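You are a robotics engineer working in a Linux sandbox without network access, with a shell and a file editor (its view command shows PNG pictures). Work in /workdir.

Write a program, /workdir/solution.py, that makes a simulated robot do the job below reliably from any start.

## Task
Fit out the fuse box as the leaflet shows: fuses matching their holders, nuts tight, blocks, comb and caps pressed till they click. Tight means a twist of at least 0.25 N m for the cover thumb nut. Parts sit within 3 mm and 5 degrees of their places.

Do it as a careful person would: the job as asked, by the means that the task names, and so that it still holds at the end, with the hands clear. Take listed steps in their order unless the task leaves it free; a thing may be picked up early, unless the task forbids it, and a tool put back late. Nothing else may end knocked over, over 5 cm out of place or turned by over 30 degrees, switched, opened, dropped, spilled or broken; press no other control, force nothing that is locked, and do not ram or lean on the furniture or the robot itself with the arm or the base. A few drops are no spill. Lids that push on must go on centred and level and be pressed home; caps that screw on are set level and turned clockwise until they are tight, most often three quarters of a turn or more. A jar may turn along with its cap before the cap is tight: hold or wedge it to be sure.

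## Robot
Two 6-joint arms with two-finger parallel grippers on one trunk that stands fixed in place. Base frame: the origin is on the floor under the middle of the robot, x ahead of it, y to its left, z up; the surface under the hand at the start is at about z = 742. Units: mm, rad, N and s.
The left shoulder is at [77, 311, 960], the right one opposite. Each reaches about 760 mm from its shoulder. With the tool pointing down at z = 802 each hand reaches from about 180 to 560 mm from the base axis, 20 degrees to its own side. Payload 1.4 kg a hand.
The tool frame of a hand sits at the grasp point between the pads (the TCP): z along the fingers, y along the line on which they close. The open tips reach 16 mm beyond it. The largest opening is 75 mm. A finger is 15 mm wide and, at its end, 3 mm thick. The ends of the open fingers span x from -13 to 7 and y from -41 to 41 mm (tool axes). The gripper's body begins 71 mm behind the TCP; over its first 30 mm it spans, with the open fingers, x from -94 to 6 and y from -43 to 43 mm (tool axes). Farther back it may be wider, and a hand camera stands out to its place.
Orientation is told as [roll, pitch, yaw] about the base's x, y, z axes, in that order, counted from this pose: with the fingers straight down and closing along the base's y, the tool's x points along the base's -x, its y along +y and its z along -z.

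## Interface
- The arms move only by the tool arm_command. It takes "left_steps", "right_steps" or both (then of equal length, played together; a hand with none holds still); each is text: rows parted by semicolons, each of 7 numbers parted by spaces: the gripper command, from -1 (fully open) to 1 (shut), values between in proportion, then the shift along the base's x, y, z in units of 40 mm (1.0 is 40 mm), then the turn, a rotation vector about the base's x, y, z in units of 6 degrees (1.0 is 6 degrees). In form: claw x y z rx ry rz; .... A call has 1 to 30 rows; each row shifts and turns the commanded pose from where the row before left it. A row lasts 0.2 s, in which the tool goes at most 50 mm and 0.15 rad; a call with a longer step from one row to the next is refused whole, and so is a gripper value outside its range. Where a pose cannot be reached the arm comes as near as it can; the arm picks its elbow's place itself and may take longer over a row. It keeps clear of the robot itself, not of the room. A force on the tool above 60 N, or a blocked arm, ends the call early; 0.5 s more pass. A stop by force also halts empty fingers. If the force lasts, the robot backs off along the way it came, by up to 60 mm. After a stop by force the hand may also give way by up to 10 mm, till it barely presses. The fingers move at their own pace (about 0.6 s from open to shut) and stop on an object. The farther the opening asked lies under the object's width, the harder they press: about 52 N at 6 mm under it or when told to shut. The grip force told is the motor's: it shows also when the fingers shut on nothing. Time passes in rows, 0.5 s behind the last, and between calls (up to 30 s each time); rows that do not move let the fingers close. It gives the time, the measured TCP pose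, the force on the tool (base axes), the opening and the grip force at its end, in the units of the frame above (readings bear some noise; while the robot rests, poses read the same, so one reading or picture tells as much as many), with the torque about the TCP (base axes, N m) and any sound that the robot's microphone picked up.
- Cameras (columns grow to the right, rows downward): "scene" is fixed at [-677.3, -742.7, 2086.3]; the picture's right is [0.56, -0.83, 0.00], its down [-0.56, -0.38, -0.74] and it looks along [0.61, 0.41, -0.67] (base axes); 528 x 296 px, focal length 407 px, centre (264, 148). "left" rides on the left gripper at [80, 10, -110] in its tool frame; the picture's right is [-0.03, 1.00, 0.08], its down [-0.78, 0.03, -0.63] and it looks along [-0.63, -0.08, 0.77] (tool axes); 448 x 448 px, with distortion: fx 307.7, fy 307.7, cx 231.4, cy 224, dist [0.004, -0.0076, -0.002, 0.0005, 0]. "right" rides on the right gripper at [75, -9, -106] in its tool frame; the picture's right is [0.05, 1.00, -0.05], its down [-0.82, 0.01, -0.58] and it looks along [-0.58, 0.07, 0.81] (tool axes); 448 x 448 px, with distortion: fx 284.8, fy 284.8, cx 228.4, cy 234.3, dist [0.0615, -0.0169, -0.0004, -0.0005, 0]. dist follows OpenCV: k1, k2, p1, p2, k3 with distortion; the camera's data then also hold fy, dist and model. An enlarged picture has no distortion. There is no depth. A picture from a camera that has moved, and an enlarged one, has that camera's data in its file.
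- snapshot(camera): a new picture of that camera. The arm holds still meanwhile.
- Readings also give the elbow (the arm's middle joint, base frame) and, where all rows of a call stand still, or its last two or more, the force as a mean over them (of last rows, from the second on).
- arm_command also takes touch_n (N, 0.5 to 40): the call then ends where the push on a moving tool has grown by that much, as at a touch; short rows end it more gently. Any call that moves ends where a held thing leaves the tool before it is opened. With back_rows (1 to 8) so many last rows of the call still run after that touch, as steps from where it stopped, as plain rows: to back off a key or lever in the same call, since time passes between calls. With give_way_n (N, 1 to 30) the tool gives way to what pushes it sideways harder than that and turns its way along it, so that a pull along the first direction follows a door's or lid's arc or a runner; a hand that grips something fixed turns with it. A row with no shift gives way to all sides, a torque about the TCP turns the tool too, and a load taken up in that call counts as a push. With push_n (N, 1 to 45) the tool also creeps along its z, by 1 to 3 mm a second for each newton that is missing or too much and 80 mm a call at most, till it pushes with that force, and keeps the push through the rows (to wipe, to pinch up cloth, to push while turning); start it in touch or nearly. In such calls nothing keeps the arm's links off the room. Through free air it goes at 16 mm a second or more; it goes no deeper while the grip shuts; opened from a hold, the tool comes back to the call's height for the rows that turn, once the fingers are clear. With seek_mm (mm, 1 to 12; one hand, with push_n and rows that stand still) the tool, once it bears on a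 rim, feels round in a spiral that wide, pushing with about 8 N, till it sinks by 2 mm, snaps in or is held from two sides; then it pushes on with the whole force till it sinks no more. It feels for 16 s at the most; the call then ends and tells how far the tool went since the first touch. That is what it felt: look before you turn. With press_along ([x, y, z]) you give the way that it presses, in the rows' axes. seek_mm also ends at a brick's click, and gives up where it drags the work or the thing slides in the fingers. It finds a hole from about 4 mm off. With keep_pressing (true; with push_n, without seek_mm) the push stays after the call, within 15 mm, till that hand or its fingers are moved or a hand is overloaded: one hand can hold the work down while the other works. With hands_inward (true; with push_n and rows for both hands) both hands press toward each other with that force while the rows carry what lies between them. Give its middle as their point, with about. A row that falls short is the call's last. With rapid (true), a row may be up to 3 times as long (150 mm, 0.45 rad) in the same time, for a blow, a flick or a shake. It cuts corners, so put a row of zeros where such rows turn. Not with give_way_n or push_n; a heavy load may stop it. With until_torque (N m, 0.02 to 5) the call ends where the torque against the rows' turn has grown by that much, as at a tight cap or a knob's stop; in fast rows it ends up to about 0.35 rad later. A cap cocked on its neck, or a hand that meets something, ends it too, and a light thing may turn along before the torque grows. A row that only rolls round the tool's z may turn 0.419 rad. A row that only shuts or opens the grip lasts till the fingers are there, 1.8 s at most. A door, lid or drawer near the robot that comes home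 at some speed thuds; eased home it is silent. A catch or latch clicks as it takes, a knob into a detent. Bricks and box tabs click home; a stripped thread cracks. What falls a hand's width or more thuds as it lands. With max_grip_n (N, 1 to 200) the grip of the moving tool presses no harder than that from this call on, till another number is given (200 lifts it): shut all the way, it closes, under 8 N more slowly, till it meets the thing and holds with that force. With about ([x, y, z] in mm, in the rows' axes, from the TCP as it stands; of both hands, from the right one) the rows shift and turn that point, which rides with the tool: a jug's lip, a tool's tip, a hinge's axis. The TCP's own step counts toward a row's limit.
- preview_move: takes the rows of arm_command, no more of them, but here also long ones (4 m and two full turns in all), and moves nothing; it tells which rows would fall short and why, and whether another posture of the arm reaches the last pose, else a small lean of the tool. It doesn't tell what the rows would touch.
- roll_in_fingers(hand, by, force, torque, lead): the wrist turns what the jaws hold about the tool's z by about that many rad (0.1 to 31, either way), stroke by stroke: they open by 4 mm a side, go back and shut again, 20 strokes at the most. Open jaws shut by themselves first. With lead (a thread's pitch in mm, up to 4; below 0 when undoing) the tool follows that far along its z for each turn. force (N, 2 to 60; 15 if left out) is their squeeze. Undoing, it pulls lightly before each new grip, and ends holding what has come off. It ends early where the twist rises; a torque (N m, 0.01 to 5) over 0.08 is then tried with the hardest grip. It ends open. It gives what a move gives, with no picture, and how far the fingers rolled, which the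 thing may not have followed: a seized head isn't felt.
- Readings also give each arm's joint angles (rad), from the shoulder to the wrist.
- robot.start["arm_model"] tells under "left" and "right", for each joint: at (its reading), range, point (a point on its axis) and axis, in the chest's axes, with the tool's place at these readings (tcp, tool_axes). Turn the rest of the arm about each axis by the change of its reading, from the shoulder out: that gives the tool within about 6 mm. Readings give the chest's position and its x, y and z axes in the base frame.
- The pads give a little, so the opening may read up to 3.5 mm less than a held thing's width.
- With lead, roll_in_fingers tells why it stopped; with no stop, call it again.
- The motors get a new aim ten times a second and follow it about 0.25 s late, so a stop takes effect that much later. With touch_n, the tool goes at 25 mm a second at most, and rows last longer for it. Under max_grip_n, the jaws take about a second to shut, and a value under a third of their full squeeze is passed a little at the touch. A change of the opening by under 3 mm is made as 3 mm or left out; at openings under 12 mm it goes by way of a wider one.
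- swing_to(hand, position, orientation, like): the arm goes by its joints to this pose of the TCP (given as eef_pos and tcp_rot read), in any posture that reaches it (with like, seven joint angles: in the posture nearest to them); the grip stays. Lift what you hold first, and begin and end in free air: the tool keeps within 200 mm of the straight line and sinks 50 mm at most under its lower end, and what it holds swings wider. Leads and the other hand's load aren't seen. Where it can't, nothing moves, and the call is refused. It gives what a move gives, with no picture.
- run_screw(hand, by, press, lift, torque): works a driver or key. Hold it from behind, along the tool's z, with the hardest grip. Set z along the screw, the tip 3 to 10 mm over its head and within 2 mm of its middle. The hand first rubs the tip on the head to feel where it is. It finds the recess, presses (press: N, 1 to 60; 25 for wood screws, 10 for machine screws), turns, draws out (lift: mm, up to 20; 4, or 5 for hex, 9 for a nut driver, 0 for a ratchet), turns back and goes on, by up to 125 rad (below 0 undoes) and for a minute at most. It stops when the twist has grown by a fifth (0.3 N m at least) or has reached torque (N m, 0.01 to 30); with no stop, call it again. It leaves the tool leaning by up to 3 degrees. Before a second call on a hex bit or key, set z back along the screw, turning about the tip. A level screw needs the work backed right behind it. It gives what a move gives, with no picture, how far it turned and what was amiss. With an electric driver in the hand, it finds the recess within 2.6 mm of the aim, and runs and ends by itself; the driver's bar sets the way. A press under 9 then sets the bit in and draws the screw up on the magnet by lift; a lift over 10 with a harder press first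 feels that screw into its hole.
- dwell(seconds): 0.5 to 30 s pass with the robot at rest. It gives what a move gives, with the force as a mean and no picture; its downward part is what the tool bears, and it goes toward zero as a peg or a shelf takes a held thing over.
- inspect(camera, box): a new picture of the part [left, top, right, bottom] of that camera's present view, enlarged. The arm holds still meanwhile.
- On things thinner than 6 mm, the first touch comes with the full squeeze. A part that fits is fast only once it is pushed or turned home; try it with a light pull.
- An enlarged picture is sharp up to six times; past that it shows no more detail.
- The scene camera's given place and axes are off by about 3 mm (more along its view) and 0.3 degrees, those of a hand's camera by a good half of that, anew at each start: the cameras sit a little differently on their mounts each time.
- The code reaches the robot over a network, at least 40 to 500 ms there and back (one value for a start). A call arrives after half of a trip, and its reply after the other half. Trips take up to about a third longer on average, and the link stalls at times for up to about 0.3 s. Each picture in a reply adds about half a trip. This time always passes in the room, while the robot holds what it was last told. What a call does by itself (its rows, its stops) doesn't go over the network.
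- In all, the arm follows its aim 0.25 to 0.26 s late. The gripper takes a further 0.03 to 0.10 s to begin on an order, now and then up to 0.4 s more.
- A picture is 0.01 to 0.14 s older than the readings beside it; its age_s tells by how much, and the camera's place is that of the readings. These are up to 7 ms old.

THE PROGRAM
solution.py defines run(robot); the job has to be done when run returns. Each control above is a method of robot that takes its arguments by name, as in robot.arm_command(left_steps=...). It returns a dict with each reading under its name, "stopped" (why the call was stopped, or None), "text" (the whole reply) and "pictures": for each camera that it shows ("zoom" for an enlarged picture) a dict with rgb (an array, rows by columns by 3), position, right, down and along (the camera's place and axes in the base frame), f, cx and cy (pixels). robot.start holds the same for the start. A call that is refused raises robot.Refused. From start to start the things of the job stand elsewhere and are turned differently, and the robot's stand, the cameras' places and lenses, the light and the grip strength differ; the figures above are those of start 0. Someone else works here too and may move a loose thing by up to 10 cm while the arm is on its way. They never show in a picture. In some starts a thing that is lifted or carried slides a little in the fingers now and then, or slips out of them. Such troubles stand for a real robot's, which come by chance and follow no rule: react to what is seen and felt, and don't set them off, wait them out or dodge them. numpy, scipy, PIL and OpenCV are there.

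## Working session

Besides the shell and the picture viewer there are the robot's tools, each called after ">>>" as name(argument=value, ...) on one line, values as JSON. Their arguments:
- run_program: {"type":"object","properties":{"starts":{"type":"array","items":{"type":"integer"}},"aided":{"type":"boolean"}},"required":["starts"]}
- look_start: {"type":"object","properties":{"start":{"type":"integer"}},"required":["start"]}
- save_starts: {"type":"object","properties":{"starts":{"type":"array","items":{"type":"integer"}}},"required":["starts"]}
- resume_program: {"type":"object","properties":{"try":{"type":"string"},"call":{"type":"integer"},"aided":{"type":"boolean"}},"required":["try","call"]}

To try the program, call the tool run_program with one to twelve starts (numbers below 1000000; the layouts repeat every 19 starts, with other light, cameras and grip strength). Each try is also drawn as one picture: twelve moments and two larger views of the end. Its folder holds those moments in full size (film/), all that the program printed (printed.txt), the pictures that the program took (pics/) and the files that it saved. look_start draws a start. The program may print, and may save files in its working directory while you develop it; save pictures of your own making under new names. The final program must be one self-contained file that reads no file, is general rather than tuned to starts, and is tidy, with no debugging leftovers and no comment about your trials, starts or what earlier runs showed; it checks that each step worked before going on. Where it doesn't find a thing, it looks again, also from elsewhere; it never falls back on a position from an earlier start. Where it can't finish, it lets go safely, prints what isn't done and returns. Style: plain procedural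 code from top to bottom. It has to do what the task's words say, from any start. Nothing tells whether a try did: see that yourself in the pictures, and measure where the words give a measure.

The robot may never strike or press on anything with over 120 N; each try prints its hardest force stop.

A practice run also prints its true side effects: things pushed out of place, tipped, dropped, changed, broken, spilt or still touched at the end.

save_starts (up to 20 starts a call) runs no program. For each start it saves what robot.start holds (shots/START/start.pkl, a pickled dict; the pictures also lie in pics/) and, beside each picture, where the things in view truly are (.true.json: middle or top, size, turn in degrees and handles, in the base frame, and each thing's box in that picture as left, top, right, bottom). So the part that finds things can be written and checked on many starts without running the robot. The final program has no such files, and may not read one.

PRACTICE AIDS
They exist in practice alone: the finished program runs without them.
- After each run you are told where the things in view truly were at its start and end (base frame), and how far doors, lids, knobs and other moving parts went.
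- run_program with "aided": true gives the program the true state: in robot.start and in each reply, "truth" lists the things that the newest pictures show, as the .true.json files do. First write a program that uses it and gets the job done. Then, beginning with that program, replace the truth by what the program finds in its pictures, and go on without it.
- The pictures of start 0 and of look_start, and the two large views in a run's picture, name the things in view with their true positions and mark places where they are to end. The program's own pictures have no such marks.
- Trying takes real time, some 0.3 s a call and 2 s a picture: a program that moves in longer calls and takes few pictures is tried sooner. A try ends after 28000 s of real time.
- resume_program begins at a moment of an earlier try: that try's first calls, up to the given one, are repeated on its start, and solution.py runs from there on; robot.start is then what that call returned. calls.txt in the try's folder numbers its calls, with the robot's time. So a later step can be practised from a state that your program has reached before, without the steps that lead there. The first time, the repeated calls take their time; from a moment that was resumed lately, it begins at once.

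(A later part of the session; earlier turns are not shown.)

```bash
cd /workdir && cat src/i_plan.py
```

```text
# ---------------------------------------------------------------------------
# Planning: which hand takes a part, by which grip, and where it is put down or handed over on the way
# ---------------------------------------------------------------------------
BLOCK_Z = 24.5
# With the elbow bent less than this (rad), the readings tell the hand's place only roughly
STRETCHED = 0.95
HANDY_PLACES, REGRIP_PLACES = ((360, 380), (360, -380)), ((330, 0), (380, 300), (380, -300))
# How far a part goes straight down onto its seat, and how far the hand may lean there (degrees)
STRAIGHT = {"isolator": 21, "holder": 21, "comb": 12, "cover": 21, "nut": 18, "fuse": 28, "cap": 18}
MOST_LEAN = {"isolator": 32, "holder": 32, "comb": 42, "cover": 52, "nut": 42, "fuse": 52, "cap": 42}


def seat_of(world, thing, place):
    """The pose in the box's frame of a part in this slot (from the isolator's, which is 0) or on this side."""
    x = SLOT_EDGES[place:place + 2].mean() if thing.kind != "nut" else STUD_X * place
    return shift(world.size * np.array({
        "comb": (4.1, TERMINAL_Y, BLOCK_Z + SHOULDER_Z - 8.6), "cover": (0, 0, RIM_Z), "nut": (x, 0, RIM_Z + COVER_Z),
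        "fuse": (x, 0, BLOCK_Z + SHOULDER_Z), "cap": (x, 0, BLOCK_Z + NOSE_Z)}.get(thing.kind, (x, 0, BLOCK_Z))))


def grip_table(rows):
    return Record(T=np.reshape([row[0] for row in rows], (-1, 4, 4)), width=np.array([row[1] for row in rows]),
                  cost=np.array([row[2] for row in rows]))


def pinch_poses(point, axis):
    """The tool's poses all round that close along this axis with the pads on this point."""
    z = rot(axis, np.arange(0, 360, 5) * DEG) @ np.roll(axis, 1)
    return np.concatenate([pose(np.stack([np.cross(y, z), y + 0 * z, z], -1), point - PAD_Z * z) for y in (axis, -axis)])


def low_poses(point, axis, up):
    """Pinches of a thin thing that touches the table at this point: however they lean, the fingers end just over the table."""
    T = pinch_poses(point, axis)
    T = T[T[:, :3, 2] @ up < -0.7]
    return shift(np.outer(1.8 - ((apply(T, gripper_balls(0)[0]) - point) @ up).min(1), up)) @ T


def bar_grips(size):
    """Grips on the bar of a comb that lies on its side, with one finger midway between two pins."""
    grips = []
    for x, up in itertools.product((np.mean(COMB_PINS[:2]), np.mean(COMB_PINS[3:])), (EY, -EY)):
        for T in low_poses(size * ((x, 0, 11.55) - 5 * up), EZ, up):
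            T = shift(spaced(-8 * EX, 8 * EX, 0.5)) @ T
            across, _, along = apply(inverse(T), size * np.outer(COMB_PINS, EX)).T
            room = np.max([along - 16, across - 7, 0.62 * (finger_back(along) - across)], 0).min(0) - 2 * size
            if room.max() > 1.5:
                grips.append((T[room.argmax()], 5.9 * size, 1 + 12 / room.max() ** 2))
    return grips


@functools.lru_cache(None)
def grips_of(kind, size):
    """The ways to hold a kind of thing: the tool's pose in the thing's frame, the width held, and a cost.
    Only those that cost less than 1 serve for seating it."""
    half = 17.8 if kind == "isolator" else 10.8
    pinches = {
        "cover": [((x, -45.85, 40), EY, 14.9, abs(x) / 50) for x in (0, -25, 25)]
                 + [((x, 0, 27), EX, 39.2, 12) for x in (-82.4, 82.4)] + [((0, 42.45, 27), EY, 39.2, 6)],
        "comb": [((0, y, 21.5), EX, 24, abs(y) / 3) for y in (0, -3.5, 3.5)] + [((0, 0, 22.5), EY, 9.6, 0)],
        "fuse": [((x, 0, 33), EY, 10, abs(x) / 7) for x in (0, -3.5, 3.5)],
        "cap": [((0, 0, 14), EY, 18.8, 0)] + [((x, 0, z), EY, 18.8, 1) for x in (-2, 2) for z in (7, 16)],
        "nut": [((0, 0, z), EY, 24.6, cost) for z, cost in ((11, 0), (13.5, 1), (2.5, 1))],
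    }.get(kind, [((x, 0, 44), EY, 44, abs(x) / 20) for x in (0, -4, 4)]
          + [((0, y, z), EX, 2 * half, 1) for y, z in ((0, 40), (-30, 18), (30, 18))]
          + [((0, y, 14.9), EZ, SHOULDER_Z, 1) for y in (-35, 35)])
    grips = [(T, size * width, cost) for point, axis, width, cost in pinches for T in pinch_poses(size * np.array(point), axis)]
    if kind == "fuse":
        grips += [(T, 10 * size, 1) for T in low_poses(size * np.array([5, 0, 31]), EY, -EX)]
    return grip_table(grips + (bar_grips(size) if kind == "comb" else []))


def alike_poses(thing, T):
    """Groups of poses that a round thing's symmetry makes the same as T; those in a group differ only in heading."""
    if thing.kind not in ROUND:
        return [T[None]]
    end_over_end = shift(2 * middle_of(solids_of(thing)) * EZ) @ spin(EY, math.pi)
    if abs(T[2, 2]) > 0.5:
        return [T @ spin(EZ, np.arange(0, 360, 15) * DEG)]
    return [T[None], (T @ end_over_end)[None]][:1 + (thing.kind == "fuse")]


def slanted_grips(world, thing):
    """Grips with one finger lower than the other. They reach farther, but serve only to bring a thing nearer."""
    grips, found = grips_of(thing.kind, thing.size), []
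    height = np.ptp(apply(thing.T, corners_of(solids_of(thing)))[:, 2])
    for T, width in zip(thing.T @ grips.T, grips.width):
        for slant in np.array([-35, -25, -15, 15, 25, 35]) * DEG if T[2, 2] < -0.55 else ():
            slanted = T @ shift(14 * EZ) @ spin(EX, slant) @ shift(-14 * EZ)
            across = round(width + 0.5 * height * abs(slant))
            tips = apply(slanted, gripper_balls(across + 7)[0][:12])[:, 2]
            if 1.3 + (across + 7 + width) / 2 * abs(slanted[2, 1]) < 0.65 * height:
                slanted[2, 3] += world.table_z + max(1.3 - tips.min(), height - 9 - tips.reshape(2, -1).min(1).max())
                found.append((inverse(thing.T) @ slanted, across, 3 + 8 * abs(slant)))
    return grip_table(found)


def grip_costs(world, thing, poses, grips, maps, straight=12, spare=7):
    """What each grip of each arm costs (endless if it can't be had) at poses that differ only in heading and place."""
    costs = np.full((len(poses), 2, len(grips.T)), np.inf)
    alone = height_maps(world.table_z, [(solids_of(thing), poses[0])])
    lean = np.arccos(-(poses[0] @ grips.T)[:, 2, 2].clip(-1, 1))
    for (k, arm), width in itertools.product(enumerate(world.arms), np.unique(grips.width[lean < 70 * DEG])):
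        which = np.flatnonzero((lean < 70 * DEG) & (grips.width == width))
        tips, body = (apply(poses[0] @ grips.T[which], balls) for balls in hand_balls(arm, width + 7))
        which = which[(headroom(alone[TIGHT], tips) > 0) & (headroom(alone[HAND_BALL], body) > 0)]
        rows, columns = np.nonzero(arm_joints(arm.hand, poses[:, None] @ grips.T[which])[1] > -0.1)
        if len(rows):
            q, room = joints_for(arm, poses[rows] @ grips.T[which[columns]])
            room = np.minimum(room, arm_joints(arm.hand, shift(straight * EZ) @ arm_chain(arm.hand, q)[0])[1])
            cost = strain(room) + 30 * np.maximum(STRETCHED - q[:, 2], 0) ** 2
            cramped = (clearance(arm, q, width + 12, maps, EASY) < 1) & (cost < np.inf)
            if cramped.any():
                cost[cramped] += np.where(clearance(arm, q[cramped], width + spare, maps) < 0, np.inf, 0.5)
            pads = apply(poses[rows] @ grips.T[which[columns]], gripper_balls(round(width - 3))[0])
            costs[rows, k, which[columns]] = np.where(headroom(maps[TIGHT], pads) < -0.5, np.inf, cost)
    return costs + 0.8 * lean ** 2 + 0.3 * grips.cost


def seat_costs(world, thing, seat):
    """The poses on a seat, and the costs of the grips there."""
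    poses, grips = alike_poses(thing, world.box.T @ seat)[0], grips_of(thing.kind, thing.size)
    costs = grip_costs(world, thing, poses, grips, surroundings(world, thing), STRAIGHT[thing.kind] + 5, 3)
    lean = np.arccos(-grips.T[:, 2, 2].clip(-1, 1)) / (MOST_LEAN[thing.kind] * DEG)
    return poses, costs + np.where((lean < 1) & (grips.cost < 1), 1.5 * lean ** 2, np.inf)


def free_spots(world, thing, maps, wishes):
    """For each wished place, a spot on the table near it that has room for the thing and the fingers."""
    room = 10 * ndimage.distance_transform_edt(maps[HAND_BALL][::10, ::10] < 10 * (world.table_z + HAND_BALL + 2))
    room -= length(np.ptp(corners_of(solids_of(thing))[:, :2], axis=0)) / 2
    places = MAP_CORNER + 10 * np.stack(np.indices(room.shape)[::-1], -1)
    scores = [np.where(room > 0, np.minimum(room, 45), -1e4) - 0.2 * length(places - wish) for wish in wishes]
    return [(*places.reshape(-1, 2)[score.argmax()], world.table_z) for score in scores]


def rests_of(world, thing, may_turn=True):
    """How the thing can be put down: as it lies or, with a sure grip, nearer to upright.
    Caps and nuts are too low for a full quarter turn, so they are let go a little tilted."""
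    solids, rests = solids_of(thing), [shift(-np.append(centre_of(thing)[:2], world.table_z)) @ laid_flat(world, thing, thing.T)]
    for rest in resting_poses(thing.kind, solids) if may_turn else ():
        if rest[2, 2] > rests[0][2, 2] + 0.5:
            rests += [set_on_level(solids, spin(EY, tilt * DEG) @ rest) for tilt in ((-10, 10) if thing.kind in ("cap", "nut") else (0,))]
    return rests


def stations(world, thing, rests, grips, maps, wishes):
    """Poses in which the thing can be put down near these places, and the costs of the grips there."""
    places = shift(free_spots(world, thing, maps, wishes))[:, None] @ spin(EZ, np.arange(0, 360, 20) * DEG)
    groups = [places.reshape(-1, 4, 4) @ rest for rest in rests]
    return np.concatenate(groups), np.concatenate([grip_costs(world, thing, g, grips, maps, 25) for g in groups])


def handovers(world, grips, to_go):
    """For each grip of each arm: the cost onward if the other hand takes the thing over, in what pose and by which grip."""
    turns = np.array(list(itertools.product(range(0, 360, 20), (-35, 0, 35), range(-90, 91, 30)))) * DEG
    poses = pose(Rotation.from_euler("ZYX", turns).as_matrix(), (380, 0, world.table_z + 190))
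    T = poses[:, None] @ grips.T
    efforts = [np.where((T[..., 2, 2] < -0.25) & (SIDE[hand] * apply(T, WRIST_IN_TOOL)[..., 1] > 70),
                        strain(arm_joints(hand, np.stack([T, T @ shift(-50 * EZ)]))[1].min(0) - 0.15), np.inf) for hand in HANDS]
    costs, meetings = np.full(to_go.shape, np.inf), {}
    for k, (giver, taker) in enumerate((world.arms, world.arms[::-1])):
        for taken in np.argsort(to_go[1 - k])[:min(12, np.isfinite(to_go[1 - k]).sum())]:
            clouds = [cKDTree(apply(grips.T[taken], balls)) for balls in hand_balls(taker, grips.width[taken] + 14)]
            both = efforts[k] + efforts[1 - k][:, taken, None] + to_go[1 - k, taken] + 2
            for given in np.flatnonzero(both.min(0) < costs[k]):
                room = min(cloud.query(apply(grips.T[given], balls))[0].min() - radius - other_radius
                           for balls, radius in zip(hand_balls(giver, grips.width[given] + 10), (2, HAND_BALL))
                           for cloud, other_radius in zip(clouds, (2, HAND_BALL)))
                if room > 1 and both[:, given].min() + 6 / room < costs[k, given]:
                    costs[k, given] = both[:, given].min() + 6 / room
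                    meetings[k, given] = poses[both[:, given].argmin()], taken
    return costs, meetings


def way_out(world, thing):
    """How far a part must come straight up from where it is, and how little wider than it the fingers may open."""
    return (12, 7) if on_table(world, thing, thing.T) else (STRAIGHT[thing.kind] + 5, 4)


def pick_costs(world, thing, grips, also=()):
    """The poses that the thing may be taken to have, and the costs of the grips; those like earlier ones cost more."""
    maps, groups = surroundings(world, thing, also), alike_poses(thing, thing.T)
    costs = np.concatenate([grip_costs(world, thing, g, grips, maps, *way_out(world, thing)) for g in groups])
    for tried in thing.grips_tried:
        costs += 0.5 * ((grips.T[:, :3, :3] * tried[:3, :3]).sum((1, 2)) > 2.9)
    return np.concatenate(groups), costs


def best_leg(world, grips, starts, picks, to_go):
    """The start of the cheapest way: its pose, arm and grip."""
    start, k, grip = np.unravel_index((picks + to_go).argmin(), picks.shape)
    return Record(start=starts[start], arm=world.arms[k], index=(k, grip), grip=grips.T[grip], width=grips.width[grip],
                  cost=(picks + to_go).min(), end=None, taken=None)


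def leg_to_seat(world, thing, seat):
    """The next leg of a part's way: to its seat, to the other hand, or to a place on the table to be gripped anew."""
    grips = grips_of(thing.kind, thing.size)
    (starts, picks), (seats, mounts) = pick_costs(world, thing, grips), seat_costs(world, thing, seat)
    finish = mounts.min(0)
    leg = best_leg(world, grips, starts, picks, finish)
    if leg.cost > 2.5 + picks.min():
        places, puts = stations(world, thing, rests_of(world, thing), grips, surroundings(world, thing), REGRIP_PLACES)
        handed, meetings = handovers(world, grips, finish) if thing.kind == "comb" else (finish, {})
        to_go = np.minimum(finish, handed)
        for _ in range(4):
            by_table = puts + (puts + to_go).min((1, 2), keepdims=True) + 1.5
            to_go = np.minimum(to_go, by_table.min(0))
        leg = best_leg(world, grips, starts, picks, to_go)
        if to_go[leg.index] < min(finish[leg.index], handed[leg.index]):
            leg.end = places[by_table[(..., *leg.index)].argmin()]
        elif to_go[leg.index] < finish[leg.index]:
            meeting, taken = meetings[leg.index]
            leg.taken = Record(start=meeting, grip=grips.T[taken], width=grips.width[taken])
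            leg.index = 1 - leg.index[0], taken
    leg.seat = inverse(world.box.T) @ seats[mounts[(..., *leg.index)].argmin()]
    return leg


def leg_aside(world, thing, grips):
    """A leg to a handy place on the table, where the thing should stand upright if that is easily done."""
    starts, picks = pick_costs(world, thing, grips)
    rests = rests_of(world, thing, grips is grips_of(thing.kind, thing.size))
    places, puts = stations(world, thing, rests, grips, surroundings(world, thing, world.reserved), HANDY_PLACES)
    puts += 2 * (places[:, 2, 2, None, None] < 0.5)
    leg = best_leg(world, grips, starts, picks, puts.min(0))
    leg.end = places[puts[(..., *leg.index)].argmin()]
    return leg
```

```bash
cd /workdir && cat src/j_hands.py src/l_job.py
```

```text
# ---------------------------------------------------------------------------
# Picking up, putting down, handing over and dragging
# ---------------------------------------------------------------------------
IN_HAND_SPREAD = (2, 3, 2, 2, 1, 2)


def way_up(world, arm, T, straight):
    """Poses from T up till the hand is clear. Past the straight part it tips outward, which keeps it within reach."""
    heights = np.array([0, straight, *np.arange(straight + 15, 140, 15)])
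    tipping = np.cross(unit((T[:3, 3] - arm_base(arm.hand)) * (1, 1, 0)), EZ)
    poses = pose(rot(tipping, np.maximum(heights - straight, 0) / 450) @ T[:3, :3], T[:3, 3] + np.outer(heights, EZ))
    q, room = joints_for(arm, poses)
    free = clearance(arm, q, max(arm.gap, arm.opening), surroundings(world, arm.held), HAND_BALL, load=load_of(arm)) > 5
    last = np.append(free & (heights > 35), True).argmax()
    return poses[(np.arange(len(poses)) <= last) & ((room > 0.01) | (heights == 0))]


def come_over(world, arm, T, straight=12):
    """Bring the hand over the pose T. Returns the way down, which ends the straight part above it."""
    park(world, other_arm(world, arm))
    way = way_up(world, arm, T, straight)[::-1]
    if len(way) < 2:
        raise Trouble(f"that is out of the {arm.hand} arm's reach")
    travel(world, arm, joints_for(arm, way[0])[0])
    settle(world, arm, way[0], 2)
    return way[:-1]


def withdraw(world, arm, straight=12):
    way = way_up(world, arm, tool_pose(arm), straight)[1:]
    if len(way):
        steer(world, arm, way, 0.35)


def close_on(world, arm, thing, grip, width):
    set_opening(world, arm, 0, max_grip_n=25 if thing.kind == "fuse" else 200)
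    log(thing, 'closed', arm.gap, width, difference(thing.T @ grip, tool_pose(arm)) / (DEG, DEG, DEG, 1, 1, 1))
    thing.grips_tried.append(grip)
    if not np.clip((0.7 - abs(tool_pose(arm)[2, 1])) * width, 2, max(width - 4.5, 2)) < arm.gap < width + 2.5:
        thing.ends_known = False
        raise Trouble(f"the fingers closed to {arm.gap:.1f} mm, not on the {name_of(thing)}")
    return nudged(grip, difference(thing.T @ grip, tool_pose(arm)) * (0, 1, 0, 1, 0, 1))


def let_go(world, arm, spare):
    arm.held = None
    set_opening(world, arm, arm.gap + 2 + spare)


def check_grip(world, arm):
    """See how the held thing sits in the fingers; it may have tipped or swung between them."""
    thing, solids, others = arm.held, solids_of(arm.held), bodies_of(world, arm.held)
    look, pads = [close_up(world, arm, corners_at(thing, thing.T), 15)], tool_pose(arm) @ shift(PAD_Z * EZ)
    best = fit_widely(look, solids, thing.T, others, IN_HAND_SPREAD, (6, 3, 1.5, 1), pads)
    for angle, axis in itertools.product((12, -12, 22, -22, 32, -32), (EX, EY)):
        if best.support < 0.55:
            swung = pads @ spin(axis, angle * DEG) @ inverse(pads) @ thing.T
            fit = fit_edges(look, solids, swung, others, IN_HAND_SPREAD, (6, 3, 1.5, 1), pads)
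            best = fit if fit.support > best.support + 0.1 else best
    log(thing, 'in hand', best.support, difference(arm.grasp, inverse(best.T) @ tool_pose(arm)) / (DEG, DEG, DEG, 1, 1, 1), draw=(look, solids, best.T))
    if best.support > 0.5:
        arm.grasp, thing.T = inverse(best.T) @ tool_pose(arm), best.T


def pick_up(world, thing, leg):
    """Take the thing from where it lies. Returns False if a last look shows that it lies otherwise than planned."""
    arm, maps, (straight, spare) = leg.arm, surroundings(world), way_out(world, thing)
    arm.opening = min(leg.width + 35, FULL_OPENING)
    way = come_over(world, arm, leg.start @ leg.grip, straight)
    examine(world, arm, thing, leg.start)
    if thing.T is None or length(difference(leg.start, thing.T) * (60, 60, 60, 1, 1, 1)) > 8:
        return False
    q, way = joints_for(arm, thing.T @ leg.grip)[0], thing.T @ inverse(leg.start) @ way
    spare = max([spare] + [s for s in (12, 20) if clearance(arm, q, leg.width + s, maps, EASY) > 0])
    set_opening(world, arm, leg.width + spare)
    steer(world, arm, way)
    settle(world, arm, way[-1], 1.2)
    if q[2] < STRETCHED:
        look = [close_up(world, arm, corners_at(thing, thing.T), 15)]
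        fit = fit_edges(look, solids_of(thing), thing.T, bodies_of(world, thing), (0.5, 0.5, 1, 4, 4, 2), (6, 3, 1.5, 1))
        log(thing, 'again', q[2], fit.support, centre_of(thing, fit.T) - centre_of(thing), draw=(look, solids_of(thing), fit.T))
        thing.T = fit.T if fit.support > 0.55 else thing.T
    settle(world, arm, thing.T @ leg.grip, 0.8, 4)
    arm.rest = rests_of(world, thing)[0]
    arm.grasp, arm.held = close_on(world, arm, thing, leg.grip, leg.width), thing
    withdraw(world, arm, straight)
    check_grip(world, arm)
    return True


def put_down(world, arm, place):
    thing = arm.held
    come_over(world, arm, place @ arm.grasp)
    check_grip(world, arm)
    T = place @ arm.grasp
    steer(world, arm, way_up(world, arm, T, 12)[:0:-1])
    settle(world, arm, shift(5 * EZ) @ T, 1.2)
    steer(world, arm, [shift(-2 * EZ) @ T], 0.1)
    let_go(world, arm, 10)
    thing.T = laid_flat(world, thing, thing.T)
    withdraw(world, arm)
    set_opening(world, arm, arm.gap + 25)
    examine(world, arm, thing, thing.T)
    if thing.T is not None and thing.kind in BLOCKS and not thing.ends_known:
        confirm(world, thing, thing.T)


def put_aside(world, arm):
    """Put down what the hand holds, however it holds it: in a way that it can rest or, failing that, as it hangs."""
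    thing, k, maps = arm.held, HANDS.index(arm.hand), surroundings(world, arm.held, world.reserved)
    rests = [arm.rest, *resting_poses(thing.kind, solids_of(thing))]
    places, puts = stations(world, thing, rests, grip_table([(arm.grasp, arm.gap, 0)]), maps, HANDY_PLACES)
    hanging = pose(TOOL_DOWN, free_spots(world, thing, maps, HANDY_PLACES)[k]) @ inverse(arm.grasp)
    hanging[2, 3] += max(world.table_z - corners_at(thing, hanging)[:, 2].min(), 20)
    put_down(world, arm, places[puts[:, k].argmin()] if puts[:, k].min() < np.inf else hanging)


def hand_over(world, giver, leg):
    thing, taker = giver.held, other_arm(world, giver)
    travel(world, giver, joints_for(giver, leg.start @ giver.grasp)[0])
    check_grip(world, giver)
    taker.opening = leg.width + 14
    travel(world, taker, joints_for(taker, thing.T @ leg.grip @ shift(-40 * EZ))[0])
    looks = [close_up(world, arm, apply(thing.T, corners_of(solids_of(thing)))) for arm in (taker, giver)]
    fit = fit_edges(looks, solids_of(thing), thing.T, [], [3] * 6, (6, 3, 2))
    log(thing, 'offered', fit.support, difference(thing.T, fit.T) / (DEG, DEG, DEG, 1, 1, 1), draw=(looks, solids_of(thing), fit.T))
    thing.T = fit_edges(looks[:1], solids_of(thing), fit.T, [], [0.7] * 6, (2, 1)).T
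    offset = inverse(tool_pose(giver)) @ thing.T
    giver.grasp = inverse(offset)
    for back, tolerance in ((18, 1.2), (0, 0.7)):
        settle(world, taker, thing.T @ leg.grip @ shift(-back * EZ), tolerance)
    taker.grasp = close_on(world, taker, thing, leg.grip, leg.width)
    taker.held, taker.rest = thing, np.eye(4)
    let_go(world, giver, 8)
    steer(world, giver, tool_pose(giver) @ shift(np.outer((-15, -30, -45), EZ)))
    park(world, giver)
    check_grip(world, taker)


def drag_start(world, thing, move, points, opening):
    """An arm and its pose to slide the thing from: the fingertips hook behind it, as near to one of the points as they can."""
    step = 180 if opening else 15
    turns = np.array(list(itertools.product(range(0, 360, step), range(0, 71, 5), range(0, 360, step)))) * DEG
    frames = spin(EZ, math.atan2(move[1], move[0])) @ pose(Rotation.from_euler("ZYZ", turns).as_matrix() @ TOOL_DOWN)
    before, after, best = surroundings(world), surroundings(world, thing), (np.inf, None, None)
    for point, arm in itertools.product(points, world.arms):
        T = shift(point) @ frames @ shift(-14 * EZ)
        T = T[arm_joints(arm.hand, T)[1] > -0.05]
        tips = apply(T, gripper_balls(opening)[0])
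        rise, *hooks = (np.maximum(0.1 - headroom(before[TIGHT], tips + far * unit(move)), 0) for far in range(0, 17, 4))
        hook = np.max(hooks, 0) - rise
        if (hook > 3).any():
            T = shift(spaced(0 * move, move, 10)[:, None] + np.outer(rise[hook > 3], EZ)) @ T[hook > 3]
            q, room = joints_for(arm, T)
            free = (clearance(arm, q[0], opening, before) > -1) & (clearance(arm, q, opening, after).min(0) > 0)
            costs = np.where(free, strain(room.min(0)) + 3 * T[0, :, 2, 2] + 0.3 * rise[hook > 3], np.inf)
            if costs.min() < best[0]:
                best = costs.min(), arm, T[0, costs.argmin()]
    return best[1:]


def drag(world, arm, start, move, opening, push):
    """Lead the fingertips along a move in steps, with a level force that grows for as long as they fall behind."""
    arm.opening, way, force, goal = opening, unit(move), -push * EZ, start
    steer(world, arm, come_over(world, arm, start))
    settle(world, arm, shift(4 * EZ) @ start, 1.2, 4)
    steer(world, arm, [start], 0.1, push)
    for _ in range(int(length(move) / 12) + 12):
        done, behind = (apply(a, PAD_Z * EZ) - apply(b, PAD_Z * EZ) for a, b in ((tool_pose(arm), start), (goal, tool_pose(arm))))
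        force = np.maximum(force + 0.2 * behind * (1, 1, not push), (-np.inf, -np.inf, -4))
        log(None, 'dragged', done, force, arm.force)
        if done @ way > length(move) - 3 or length(force) > 24:
            break
        goal = shift(min(done @ way + 12, length(move)) * way) @ start
        play(world, arm, [joints_for(arm, goal)[0] + arm.bias + spring_leads(arm, goal)[0] @ force], 0.2)
    steer(world, arm, [shift(3 * EZ - 3 * way) @ tool_pose(arm)])
    withdraw(world, arm)


# ---------------------------------------------------------------------------
# The job
# ---------------------------------------------------------------------------
WORK_X = 450


def steps_of(world):
    """The parts in the leaflet's order, each with its seat."""
    def parts(kind):
        return sorted((t for t in world.things if t.kind == kind), key=lambda t: (*world.box.colour, None).index(t.colour))

    slots = (1, 2, 3, 4)
    places = {"isolator": (0,), "holder": slots, "comb": (0,), "cover": (0,), "nut": (-1, 1), "fuse": slots, "cap": slots}
    return [(thing, seat_of(world, thing, place)) for kind in places for thing, place in zip(parts(kind), places[kind])]


def loose_parts(world):
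    """The parts that lie about, the nearest first."""
    return sorted((t for t, _ in steps_of(world) if t.seat is None and t.T is not None), key=lambda t: t.T[0, 3])


def find_lost(world):
    for lost in (t for t in world.things if t.T is None):
        search(world, lost.last_seen)


def next_leg(world, thing, seat):
    grips = grips_of(thing.kind, thing.size)
    if pick_costs(world, thing, grips)[1].min() == np.inf:
        return leg_aside(world, thing, slanted_grips(world, thing))
    if seat is None or thing.kind in BLOCKS and not thing.ends_known and thing.T[2, 2] < 0.5:
        return leg_aside(world, thing, grips)
    return leg_to_seat(world, thing, seat)


def draw_nearer(world, thing):
    """Slide a part that no grip reaches to where one does, or as far as a straight move goes on the way there."""
    maps, grips, outline = surroundings(world, thing), grips_of(thing.kind, thing.size), apply(thing.T, outline_points(thing))
    moves = np.array(list(itertools.product(range(-200, 41, 20), range(-200, 201, 20), [0])))
    room = headroom(maps[EASY], outline + 3 * EZ + np.linspace(moves / 12, moves, 12)[:, :, None])
    moves, straight = moves[room[-1] > 0], (room.min(0) > 0)[room[-1] > 0]
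    to_go = 30 * grip_costs(world, thing, shift([0 * EX, *moves]) @ thing.T, grips, maps)[1:].min((1, 2), initial=30)
    apart = length(moves[:, None] - moves)
    for _ in range(30):
        to_go = np.where(apart < 30, to_go + apart, np.inf).min(1, initial=np.inf)
    costs = np.where(straight & moves.any(1), to_go + 0.5 * length(moves), np.inf)
    for move in moves[np.argsort(costs)[:min(12, np.isfinite(costs).sum())]]:
        depth = ((centre_of(thing) - outline) @ unit(move)).max()
        points = [(*(centre_of(thing) - back * unit(move))[:2], world.table_z + 4) for back in spaced(4, depth + 14, 4)]
        arm, start = drag_start(world, thing, move, points, 0)
        if arm:
            log(thing, 'DRAG', move, arm.hand, start[:3, 2], apply(start, 14 * EZ) - centre_of(thing))
            drag(world, arm, start, move + 6 * unit(move), 0, 2)
            thing.T, thing.last_seen = None, centre_of(thing) + move
            return
    raise Trouble(f"no hand reaches the {name_of(thing)}")


def free_up(world, thing):
    """Take away a part that is in the hand's way, or else slide the thing itself."""
    others = {t.number: t for t in loose_parts(world) if t is not thing}
    leg = next_leg(Record(**{**vars(world), "things": [t for t in world.things if t.number not in others]}), thing, None)
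    q = joints_for(leg.arm, leg.start @ leg.grip)[0]
    for other in others.values() if leg.cost < np.inf else ():
        if clearance(leg.arm, q, leg.width + 7, height_maps(0, [(solids_of(other), other.T)])) < 0:
            if next_leg(world, other, None).cost < np.inf:
                return deliver(world, other, None)
    draw_nearer(world, thing)


def deliver(world, thing, seat):
    """Bring a part to its seat or, without one, to a handy place."""
    if any(arm.held for arm in world.arms):
        raise Trouble("a hand is not free")
    for _ in range(15):
        checkpoint(world)  # dev
        find_lost(world)
        thing.last_seen = centre_of(thing)
        leg = next_leg(world, thing, seat)
        log(thing, 'LEG', leg.arm.hand, leg.cost, 'table' if leg.end is not None else 'hand' if leg.taken else 'seat', math.acos(min(1, -(leg.start @ leg.grip)[2, 2])) / DEG, leg.width, thing.last_seen[:2])
        if leg.cost == np.inf:
            free_up(world, thing)
        elif not pick_up(world, thing, leg):
            continue
        elif length(difference(leg.grip, leg.arm.grasp)[:2]) > 12 * DEG:
            put_aside(world, leg.arm)
        elif leg.end is None:
            if leg.taken:
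                hand_over(world, leg.arm, leg.taken)
            return mount(world, other_arm(world, leg.arm) if leg.taken else leg.arm, leg.seat)
        else:
            put_down(world, leg.arm, leg.end)
        if seat is None and leg.cost < np.inf:
            return search(world, thing.last_seen)
    raise Trouble(f"the {name_of(thing)} could not be brought to its seat")


def slide_box(world, goal):
    """Draw the box nearer by its front wall, or push it back by its board, till it stands level with the goal."""
    box = world.box
    for tries_left in (3, 2, 1, 0):
        way = apply(inverse(box.T), goal)[1]
        if abs(way) < 15:
            return
        points = apply(box.T, box.size * (spaced((0, -51, 28), (0, -33, 28), 4) if way < 0 else np.array([(0, -98, 7)])))
        move = (way + 4 * np.sign(way)) * box.T[:3, 1]
        arm, start = drag_start(world, box, move, points, FULL_OPENING)
        log(box, 'SLIDE', way, arm and (arm.hand, start[:3, 2]))
        if arm is None or not tries_left:
            raise Trouble("the box could not be slid to its place")
        drag(world, arm, start, move, FULL_OPENING, 0)
        note_box(world, box.T @ shift(way * EY))
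        find_box(world)


def make_room(world, home):
    """Draw the box to where the hands reach all its seats, and fetch the parts that it will bar once it is built up."""
    if any(t.seat is not None for t in world.things): return  # dev
    pull = max(home[0, 3] - WORK_X, 0) / home[0, 1]
    half = world.size * np.array([125, 90]) + 12
    world.reserved = [([cuboid(half[0], (-half[1] - pull, half[1]), (0, 100), "black")], home)]
    lane = height_maps(0, world.reserved)[TIGHT]
    find_lost(world)
    for thing in loose_parts(world):
        if pull > 15 and headroom(lane, apply(thing.T, outline_points(thing))) < 0 and apply(inverse(home), centre_of(thing))[1] < 0:
            deliver(world, thing, None)
    slide_box(world, apply(home, -pull * EY))
    built = [(solids_of(thing), world.box.T @ seat) for thing, seat in steps_of(world)]
    for thing in loose_parts(world):
        if pick_costs(world, thing, grips_of(thing.kind, thing.size), built)[1].min() == np.inf:
            deliver(world, thing, None)


def fit_part(world, thing, seat):
    """Fit a part; if an earlier try left it at its seat, see first whether that will do."""
    centre = centre_of(thing, world.box.T @ seat)
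    if length(thing.last_seen - centre) < 50:
        arm = nearest_arm(world, centre)
        look_from(world, arm, [centre], (-0.6, 0.5 * SIDE[arm.hand], 1), 220, thing)
        if secure(world, arm, thing, seat):
            return
    deliver(world, thing, seat)


def clear_hand(world, arm):
    """Bring a hand up and back from wherever it was stopped, and put down what it still holds."""
    take_in(world, world.robot.dwell(seconds=1))
    if arm.held and arm.gap < 2.5:
        arm.held.T, arm.held = None, None
    if clearance(arm, arm.q, arm.gap, surroundings(world, arm.held), HAND_BALL, load=load_of(arm)) < 5:
        for _ in range(2):
            play(world, arm, [arm.q], 0.3)
        if not arm.held or arm.held.fast:
            let_go(world, arm, 6)
        withdraw(world, arm, 30)
    if arm.held:
        put_aside(world, arm)
    park(world, arm)


def clear_hands(world):
    """The higher hand goes first. Both get a second turn, as one may have been in the other's way."""
    for arm in 2 * sorted(world.arms, key=lambda arm: (bool(arm.held), -tool_pose(arm)[2, 3])):
        with suppress(Trouble, world.robot.Refused):
            clear_hand(world, arm)
    world.seating = None


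def persist(world, step, *arguments):
    """Try a step till it works; after trouble the hands come clear and look at the box anew."""
    for attempt in itertools.count():
        try:
            if attempt:
                clear_hands(world)
                find_box(world)
            return step(world, *arguments)
        except (Trouble, ValueError, world.robot.Refused) as trouble:
            if attempt == 9:
                raise
            log_trouble(trouble)
            print("Trying again:", trouble)


def do_job(world):
    home = world.box.T
    home = world.home = getattr(world, "home", home)  # dev
    persist(world, make_room, home)
    for thing, seat in steps_of(world):
        if thing.seat is not None: continue  # dev
        persist(world, fit_part, thing, seat)
    checkpoint(world)  # dev
    if length(world.box.T[:3, 3] - home[:3, 3]) > 30:
        persist(world, slide_box, home[:3, 3])


def run(robot):
    world = new_world(robot)
    try:
        try:
            survey(world, 0)
        except Trouble as trouble:
            log_trouble(trouble)
            print("Looking again:", trouble)
            survey(world, 1)
        checkpoint(world)  # dev
        do_job(world)
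        print("The fuse box is fitted out.")
    except (Trouble, ValueError, robot.Refused) as trouble:
        log_trouble(trouble)
        print("Stopped:", trouble)
        print("Not fitted:", ", ".join(name_of(t) for t in world.things if t.kind in STRAIGHT and t.seat is None) or "nothing")
    clear_hands(world)
```

```bash
cd /workdir && cat src/k_mount.py
```

```text
# ---------------------------------------------------------------------------
# Seating a part, with the other hand's camera watching from the side
# ---------------------------------------------------------------------------
# A part that sinks to within this height of its seat under a light push has found its way in
ENTERED = {"isolator": 6.5, "holder": 6.5, "comb": 7, "cover": 3, "nut": 7.5, "fuse": 8, "cap": 10}
# After each look: how far aside, and towards where (degrees), a part that bears on the rim of its seat is tried next
PECKS = ((1.2, (0, 120, 240)), (1.2, (60, 180, 300)), (2.1, (30, 150, 270)), (2.1, (90, 210, 330)))
STROKE_STEP = 7.5 * DEG


def assembly(world):
    """The box and all that is seated in it, as the solids of one body. The cover has play, so it counts for less."""
    return solids_of(world.box) + [solid(apply(t.seat, s.corners), s.paint, s.trust * (0.3 if t.kind == "cover" else 1))
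                                   for t in world.things if t.seat is not None for s in solids_of(t)]


def note_box(world, T):
    world.box.T = laid_flat(world, world.box, T)
    for thing in world.things:
        if thing.seat is not None:
            thing.T = world.box.T @ thing.seat


def find_box(world):
    """See where the box stands, though it may have been moved by a hand's width."""
    box, arm, solids = world.box, nearest_arm(world, centre_of(world.box)), assembly(world)
    moves = np.array(list(itertools.product(range(-120, 121, 12), range(-120, 121, 12), [0], range(-35, 36, 7))))
    poses, probes = box.T @ pose(rot(EZ, moves[:, 3] * DEG), moves[:, :3]), colour_probes("box", box.colour, box.size, 0)
    for direction in ((-0.6, 0, 1), (-0.6, SIDE[arm.hand], 1), (-1.5, 0, 1)):
        look_from(world, arm, [centre_of(box)], direction, 360, box)
        look = with_tints([picture(world, arm)])
        guesses = [box.T, *poses[np.argsort(-colour_scores(look[0], probes, poses)[0])[:8]]]
        fits = [fit_edges(look, solids, T, bodies_of(world, box), (0.1, 0.1, 5, 15, 15, 0.5), (12, 6, 3, 2)) for T in guesses]
        best = max(fits, key=lambda fit: fit.support)
        log(box, 'found', best.support, difference(box.T, best.T)[2:] / (DEG, 1, 1, 1), draw=(look, solids, best.T))
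        if best.support > 0.5:
            return note_box(world, best.T)
    raise Trouble("not found: box")


def watch(world, arm, thing, seat):
    """Bring the other hand's camera to where it sees the part and its seat from another side than this hand's does."""
    observer = other_arm(world, arm)
    outline = outline_points(thing)
    outline = outline[outline[:, 2] < 15]
    points = np.concatenate([apply(T, outline[::len(outline) // count]) for T, count in ((thing.T, 18), (world.box.T @ seat, 6))])
    own = unit((true_camera(arm, arm.errors, arm.q)[:3, 3] - points.mean(0)) * (1, 1, thing.kind != "fuse"))

    def dislike(directions):
        return 2 * (directions @ own) ** 2 + 3 * (directions[:, 2] - 0.55) ** 2

    observer.opening = FULL_OPENING
    travel(world, observer, viewpoint(world, observer, points, dislike, 300 if thing.kind == "cover" else 220, thing))


def measure(world, arms, thing, spread):
    """The box's pose and the part's as the first arm has them. Each camera takes its bearings from the box."""
    fixed, solids, points = assembly(world), solids_of(thing), corners_at(thing, thing.T)
    views, boxes = [], []
    for arm in arms:
        wide = close_up(world, arm, corners_at(world.box, world.box.T))
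        views.append(close_up(world, arm, [*points, *(points - 15 * EZ)], 20 if thing.kind in ROUND else 15))
        boxes.append(fit_widely([wide, views[-1]], fixed, world.box.T, [(solids, thing.T)], (0.3, 0.3, 0.8, 3, 3, 1.5), (5, 2.5, 1.2)))
        views[-1].camera = boxes[0].T @ inverse(boxes[-1].T) @ wide.camera
        views[-1].hiding = [(fixed, boxes[0].T)]  # dev
    part = max((fit(views, solids, thing.T, [(fixed, boxes[0].T)], spread, reaches, tool_pose(arms[0]))
                for fit, reaches in ((fit_widely, (5, 2.5, 1.2, 0.8)), (fit_edges, (1.2, 1.2, 0.8)))), key=lambda fit: fit.support)
    log(thing, 'measure', *[b.support for b in boxes], *[difference(world.box.T, b.T)[2:] / (DEG, 1, 1, 1) for b in boxes], part.support, difference(thing.T, part.T) / (DEG, DEG, DEG, 1, 1, 1), draw=(views, solids, part.T))
    if max(box.support for box in boxes) < 0.35:
        raise Trouble("the box is not where it was")
    note_box(world, max(boxes, key=lambda box: box.support * box.seen).T)
    return boxes[0].T, part


def line_up(world, arms, seat, height):
    """Bring the held part this high over its seat, as seen. Returns the tool's pose with the part on the seat."""
    arm, thing = arms[0], arms[0].held
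    corners = corners_of(solids_of(thing))
    foot = corners[corners[:, 2] < 12] * (thing.kind not in ROUND)
    for rounds_left in (2, 1, 0):
        box, part = measure(world, arms, thing, IN_HAND_SPREAD)
        part.T = part.T if part.support > 0.48 else thing.T
        arm.grasp = inverse(part.T) @ tool_pose(arm)
        T = box @ seat @ arm.grasp
        off = apply(part.T, foot) - apply(box @ seat, foot + height * EZ)
        log(thing, 'off', difference(box @ seat, part.T) / (DEG, DEG, DEG, 1, 1, 1), world.settled[-1], true_off(world, thing, seat))
        if length(off * (1, 1, 0.3)).max() < 1.6 and part.T[:3, 2] @ box[:3, 2] > math.cos(2 * DEG) or not rounds_left:
            return T
        settle(world, arm, shift(height * EZ) @ T, 0.8, 5, inverse(arm.grasp)[:3, 3])


def height_over(arm, T):
    return apply(tool_pose(arm), PAD_Z * EZ)[2] - apply(T, PAD_Z * EZ)[2]


def bear_down(world, arm, T, force):
    steer(world, arm, [T], 0.2, force, still=2)


def lower(world, arm, T):
    """Lower the hand towards T till it bears lightly on something. Returns the height that is left."""
    for height in spaced(height_over(arm, T), 0, 5)[1:]:
        steer(world, arm, [shift(height * EZ) @ T], 0.06)
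        log(None, 'step', (apply(tool_pose(arm), PAD_Z * EZ) - apply(T, PAD_Z * EZ)) @ world.box.T[:3, :3], height)
        if height_over(arm, T) < height + 2.5:
            arm.bias = arm.bias + 0.4 * (joints_for(arm, shift(height_over(arm, T) * EZ) @ T)[0] - arm.q)
        else:
            bear_down(world, arm, shift(height * EZ) @ T, 3)
            if height_over(arm, T) > height + 2.5:
                break
    log(arm.held, 'lowered', (apply(tool_pose(arm), PAD_Z * EZ) - apply(T, PAD_Z * EZ)) @ world.box.T[:3, :3], arm.force)
    return height_over(arm, T)


def feel_in(world, arm, T, height, radius, angles):
    """Lower the held part into its seat; as long as it bears on the rim, lift it and try a little aside."""
    thing = arm.held
    for aside in (0 * EX, *(rot(EZ, np.multiply(angles, DEG)) @ (radius * EX))):
        over = shift(aside + height * EZ) @ T
        settle(world, arm, over, 0.5 if thing.kind in ROUND else 0.8, 6, inverse(arm.grasp)[:3, 3])
        log(thing, 'peck', aside @ world.box.T[:3, :3], world.settled[-1], true_off(world, thing, inverse(world.box.T) @ T @ inverse(arm.grasp)))
        if lower(world, arm, shift(aside) @ T) < ENTERED[thing.kind] * world.size or thing.fast:
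            return True
        log(thing, 'MISS', true_off(world, thing, inverse(world.box.T) @ T @ inverse(arm.grasp)))
        steer(world, arm, [over])
    return False


def press(world, arm):
    """Push the held part down harder and harder till it clicks."""
    T = tool_pose(arm)
    for force in (10, 18, 26, 34, 41, 47, 52):
        if not arm.held.fast:
            bear_down(world, arm, T, force)
            log(None, 'press', force, (tool_pose(arm)[:3, 3] - T[:3, 3]) @ world.box.T[:3, :3], arm.force, arm.gap)
    bear_down(world, arm, T, 2)
    return arm.held.fast


def longest_stroke(world, arm, nut):
    """The longest run of poses, clockwise and in the nut's frame, in which this arm can hold the nut."""
    grips = grips_of("nut", nut.size)
    poses = spin(EZ, -STROKE_STEP * np.arange(100)) @ grips.T[(grips.cost == 0) & (grips.T[:, 2, 2] < -0.7), None]
    q, room = joints_for(arm, nut.T @ poses)
    free = (room > 0.1) & (clearance(arm, q, grips.width[0] + 10, surroundings(world, nut)) > 0)
    runs = ndimage.find_objects(ndimage.label(free, np.outer((0, 1, 0), (1, 1, 1)))[0])
    return max((poses[run][0] for run in runs), key=lambda stroke: -stroke[:, 2, 2].sum(), default=[])


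def tighten(world, nut, seat):
    """Run a nut down its stud with a grip that slips once it is down, then pull it tight with the hardest grip.
    The hand bears down on the nut meanwhile, which keeps the box from turning along."""
    nut.T = world.box.T @ seat
    arm, stroke = max(((arm, longest_stroke(world, arm, nut)) for arm in world.arms), key=lambda option: len(option[1]))
    if len(stroke) < 6:
        raise Trouble("no hand has room to turn the nut")
    log(nut, 'stroke', arm.hand, len(stroke) * STROKE_STEP / DEG, math.acos(min(1, -stroke[0, 2, 2])) / DEG)
    arm.opening, twists = 40, [0] * 10
    come_over(world, arm, nut.T @ stroke[0], 20)
    path = measure(world, [arm], nut, [1] * 6)[0] @ seat @ stroke
    settle(world, arm, shift(20 * EZ) @ path[0], 1.2)
    while nut.turns < 14:
        snug = nut.turns > 9 or max(twists[-6:]) > 0.17
        stride, push = (1, 18) if snug else (3, 18) if nut.turns > 4.5 else (11, 10)
        settle(world, arm, path[0], 1.5, 3)
        set_opening(world, arm, 0, max_grip_n=200 if snug else 25)
        if arm.gap < 20:
            break
        for steps in np.array_split(range(len(path)), math.ceil(len(path) / stride)):
            steer(world, arm, path[steps], 1, push, still=2)
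            nut.turns += len(steps) * STROKE_STEP / (2 * math.pi)
            twists.append(arm.torque[2])
            nut.fast = snug and (twists[-1] > 0.46 or np.mean(twists[-10:]) > 0.24)
            if nut.fast or not snug and twists[-1] > 0.17:
                break
        log(nut, 'twists', nut.turns, 100 * np.array(twists[-(steps[-1] // stride + 1):]), true_off(world, nut, seat))
        steer(world, arm, path[steps[-1:]])
        let_go(world, arm, 10)
        if nut.fast:
            withdraw(world, arm)
            return arm
        steer(world, arm, path[steps[-1]::-1], 1)
    nut.turns = 0
    raise Trouble("the nut does not get tight")


def mount(world, arm, seat):
    thing, observer = arm.held, other_arm(world, arm)
    height = STRAIGHT[thing.kind] * world.size
    beside = shift(4 * (thing.kind == "holder") * EX) @ seat
    come_over(world, arm, world.box.T @ beside @ arm.grasp, height)
    box, part = measure(world, [arm], thing, IN_HAND_SPREAD)
    if part.support > 0.55:
        arm.grasp = inverse(part.T) @ tool_pose(arm)
    steer(world, arm, way_up(world, arm, box @ beside @ arm.grasp, height + 6)[:0:-1])
    world.seating = thing
    for radius, angles in PECKS:
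        watch(world, arm, thing, seat)
        T = line_up(world, [arm, observer], seat, height)
        if feel_in(world, arm, T, height, radius, angles):
            thing.fast |= thing.kind == "fuse"
            park(world, observer)
            if thing.kind not in CLICKING or press(world, arm):
                break
            steer(world, arm, [shift(height * EZ) @ T])
    else:
        raise Trouble(f"the {name_of(thing)} does not go home")
    let_go(world, arm, 4 if thing.kind == "comb" else 7)
    thing.T = world.box.T @ seat
    withdraw(world, arm)
    world.seating = None
    if not secure(world, arm, thing, seat):
        raise Trouble(f"the {name_of(thing)} is not on its seat")


def on_seat(world, arm, thing, seat, most_height):
    """Whether a part stands square on its seat, and no higher over it than this. In doubt, look from elsewhere too."""
    best = Record(T=None, support=0.45)
    for direction in (None, (-1, 0, 0.8), (-0.5, SIDE[arm.hand], 0.8)):
        thing.T = world.box.T @ seat @ shift((most_height - 2.5) / 2 * EZ)
        if direction:
            look_from(world, arm, corners_at(thing, thing.T), direction, 220, thing)
        box, part = measure(world, [arm], thing, [2] * 6)
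        tilt, off = np.split(difference(box @ seat, part.T), 2)
        if thing.kind in ROUND:
            sight = unit(apply(inverse(box @ seat), true_camera(arm, arm.errors, arm.q)[:3, 3]))
            off -= sight * np.clip(off[:2] @ sight[:2] / (sight[:2] @ sight[:2] + 0.2), -4, 4)
        log(thing, 'SEATED?', part.support, tilt / DEG, off)
        square = length(off[:2]) < 2.7 and off[2] < most_height and length(tilt[:2]) < 5 * DEG
        if square and part.support > (0.68 if thing.kind == "fuse" and not thing.fast else 0.4):
            return True
        best = max(best, part, key=lambda fit: fit.support)
    thing.T, thing.fast = best.T, False
    return False


def secure(world, arm, thing, seat):
    """Make sure that a part which was let go on its seat is there and fast. Returns False if it has to be fitted anew."""
    if thing.kind == "nut":
        if not thing.turns and not on_seat(world, arm, thing, seat, ENTERED["nut"]):
            return False
        if not thing.fast:
            arm = tighten(world, thing, seat)
        if not on_seat(world, arm, thing, seat, 2.5):
            raise Trouble("the nut is not down on the cover")
    elif not (thing.kind in CLICKING and thing.fast):
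        if not on_seat(world, arm, thing, seat, 2.5) or thing.kind in CLICKING:
            return False
    thing.seat = seat
    log(thing, 'DONE', true_off(world, thing, seat))
    note_box(world, world.box.T)
    return True
```

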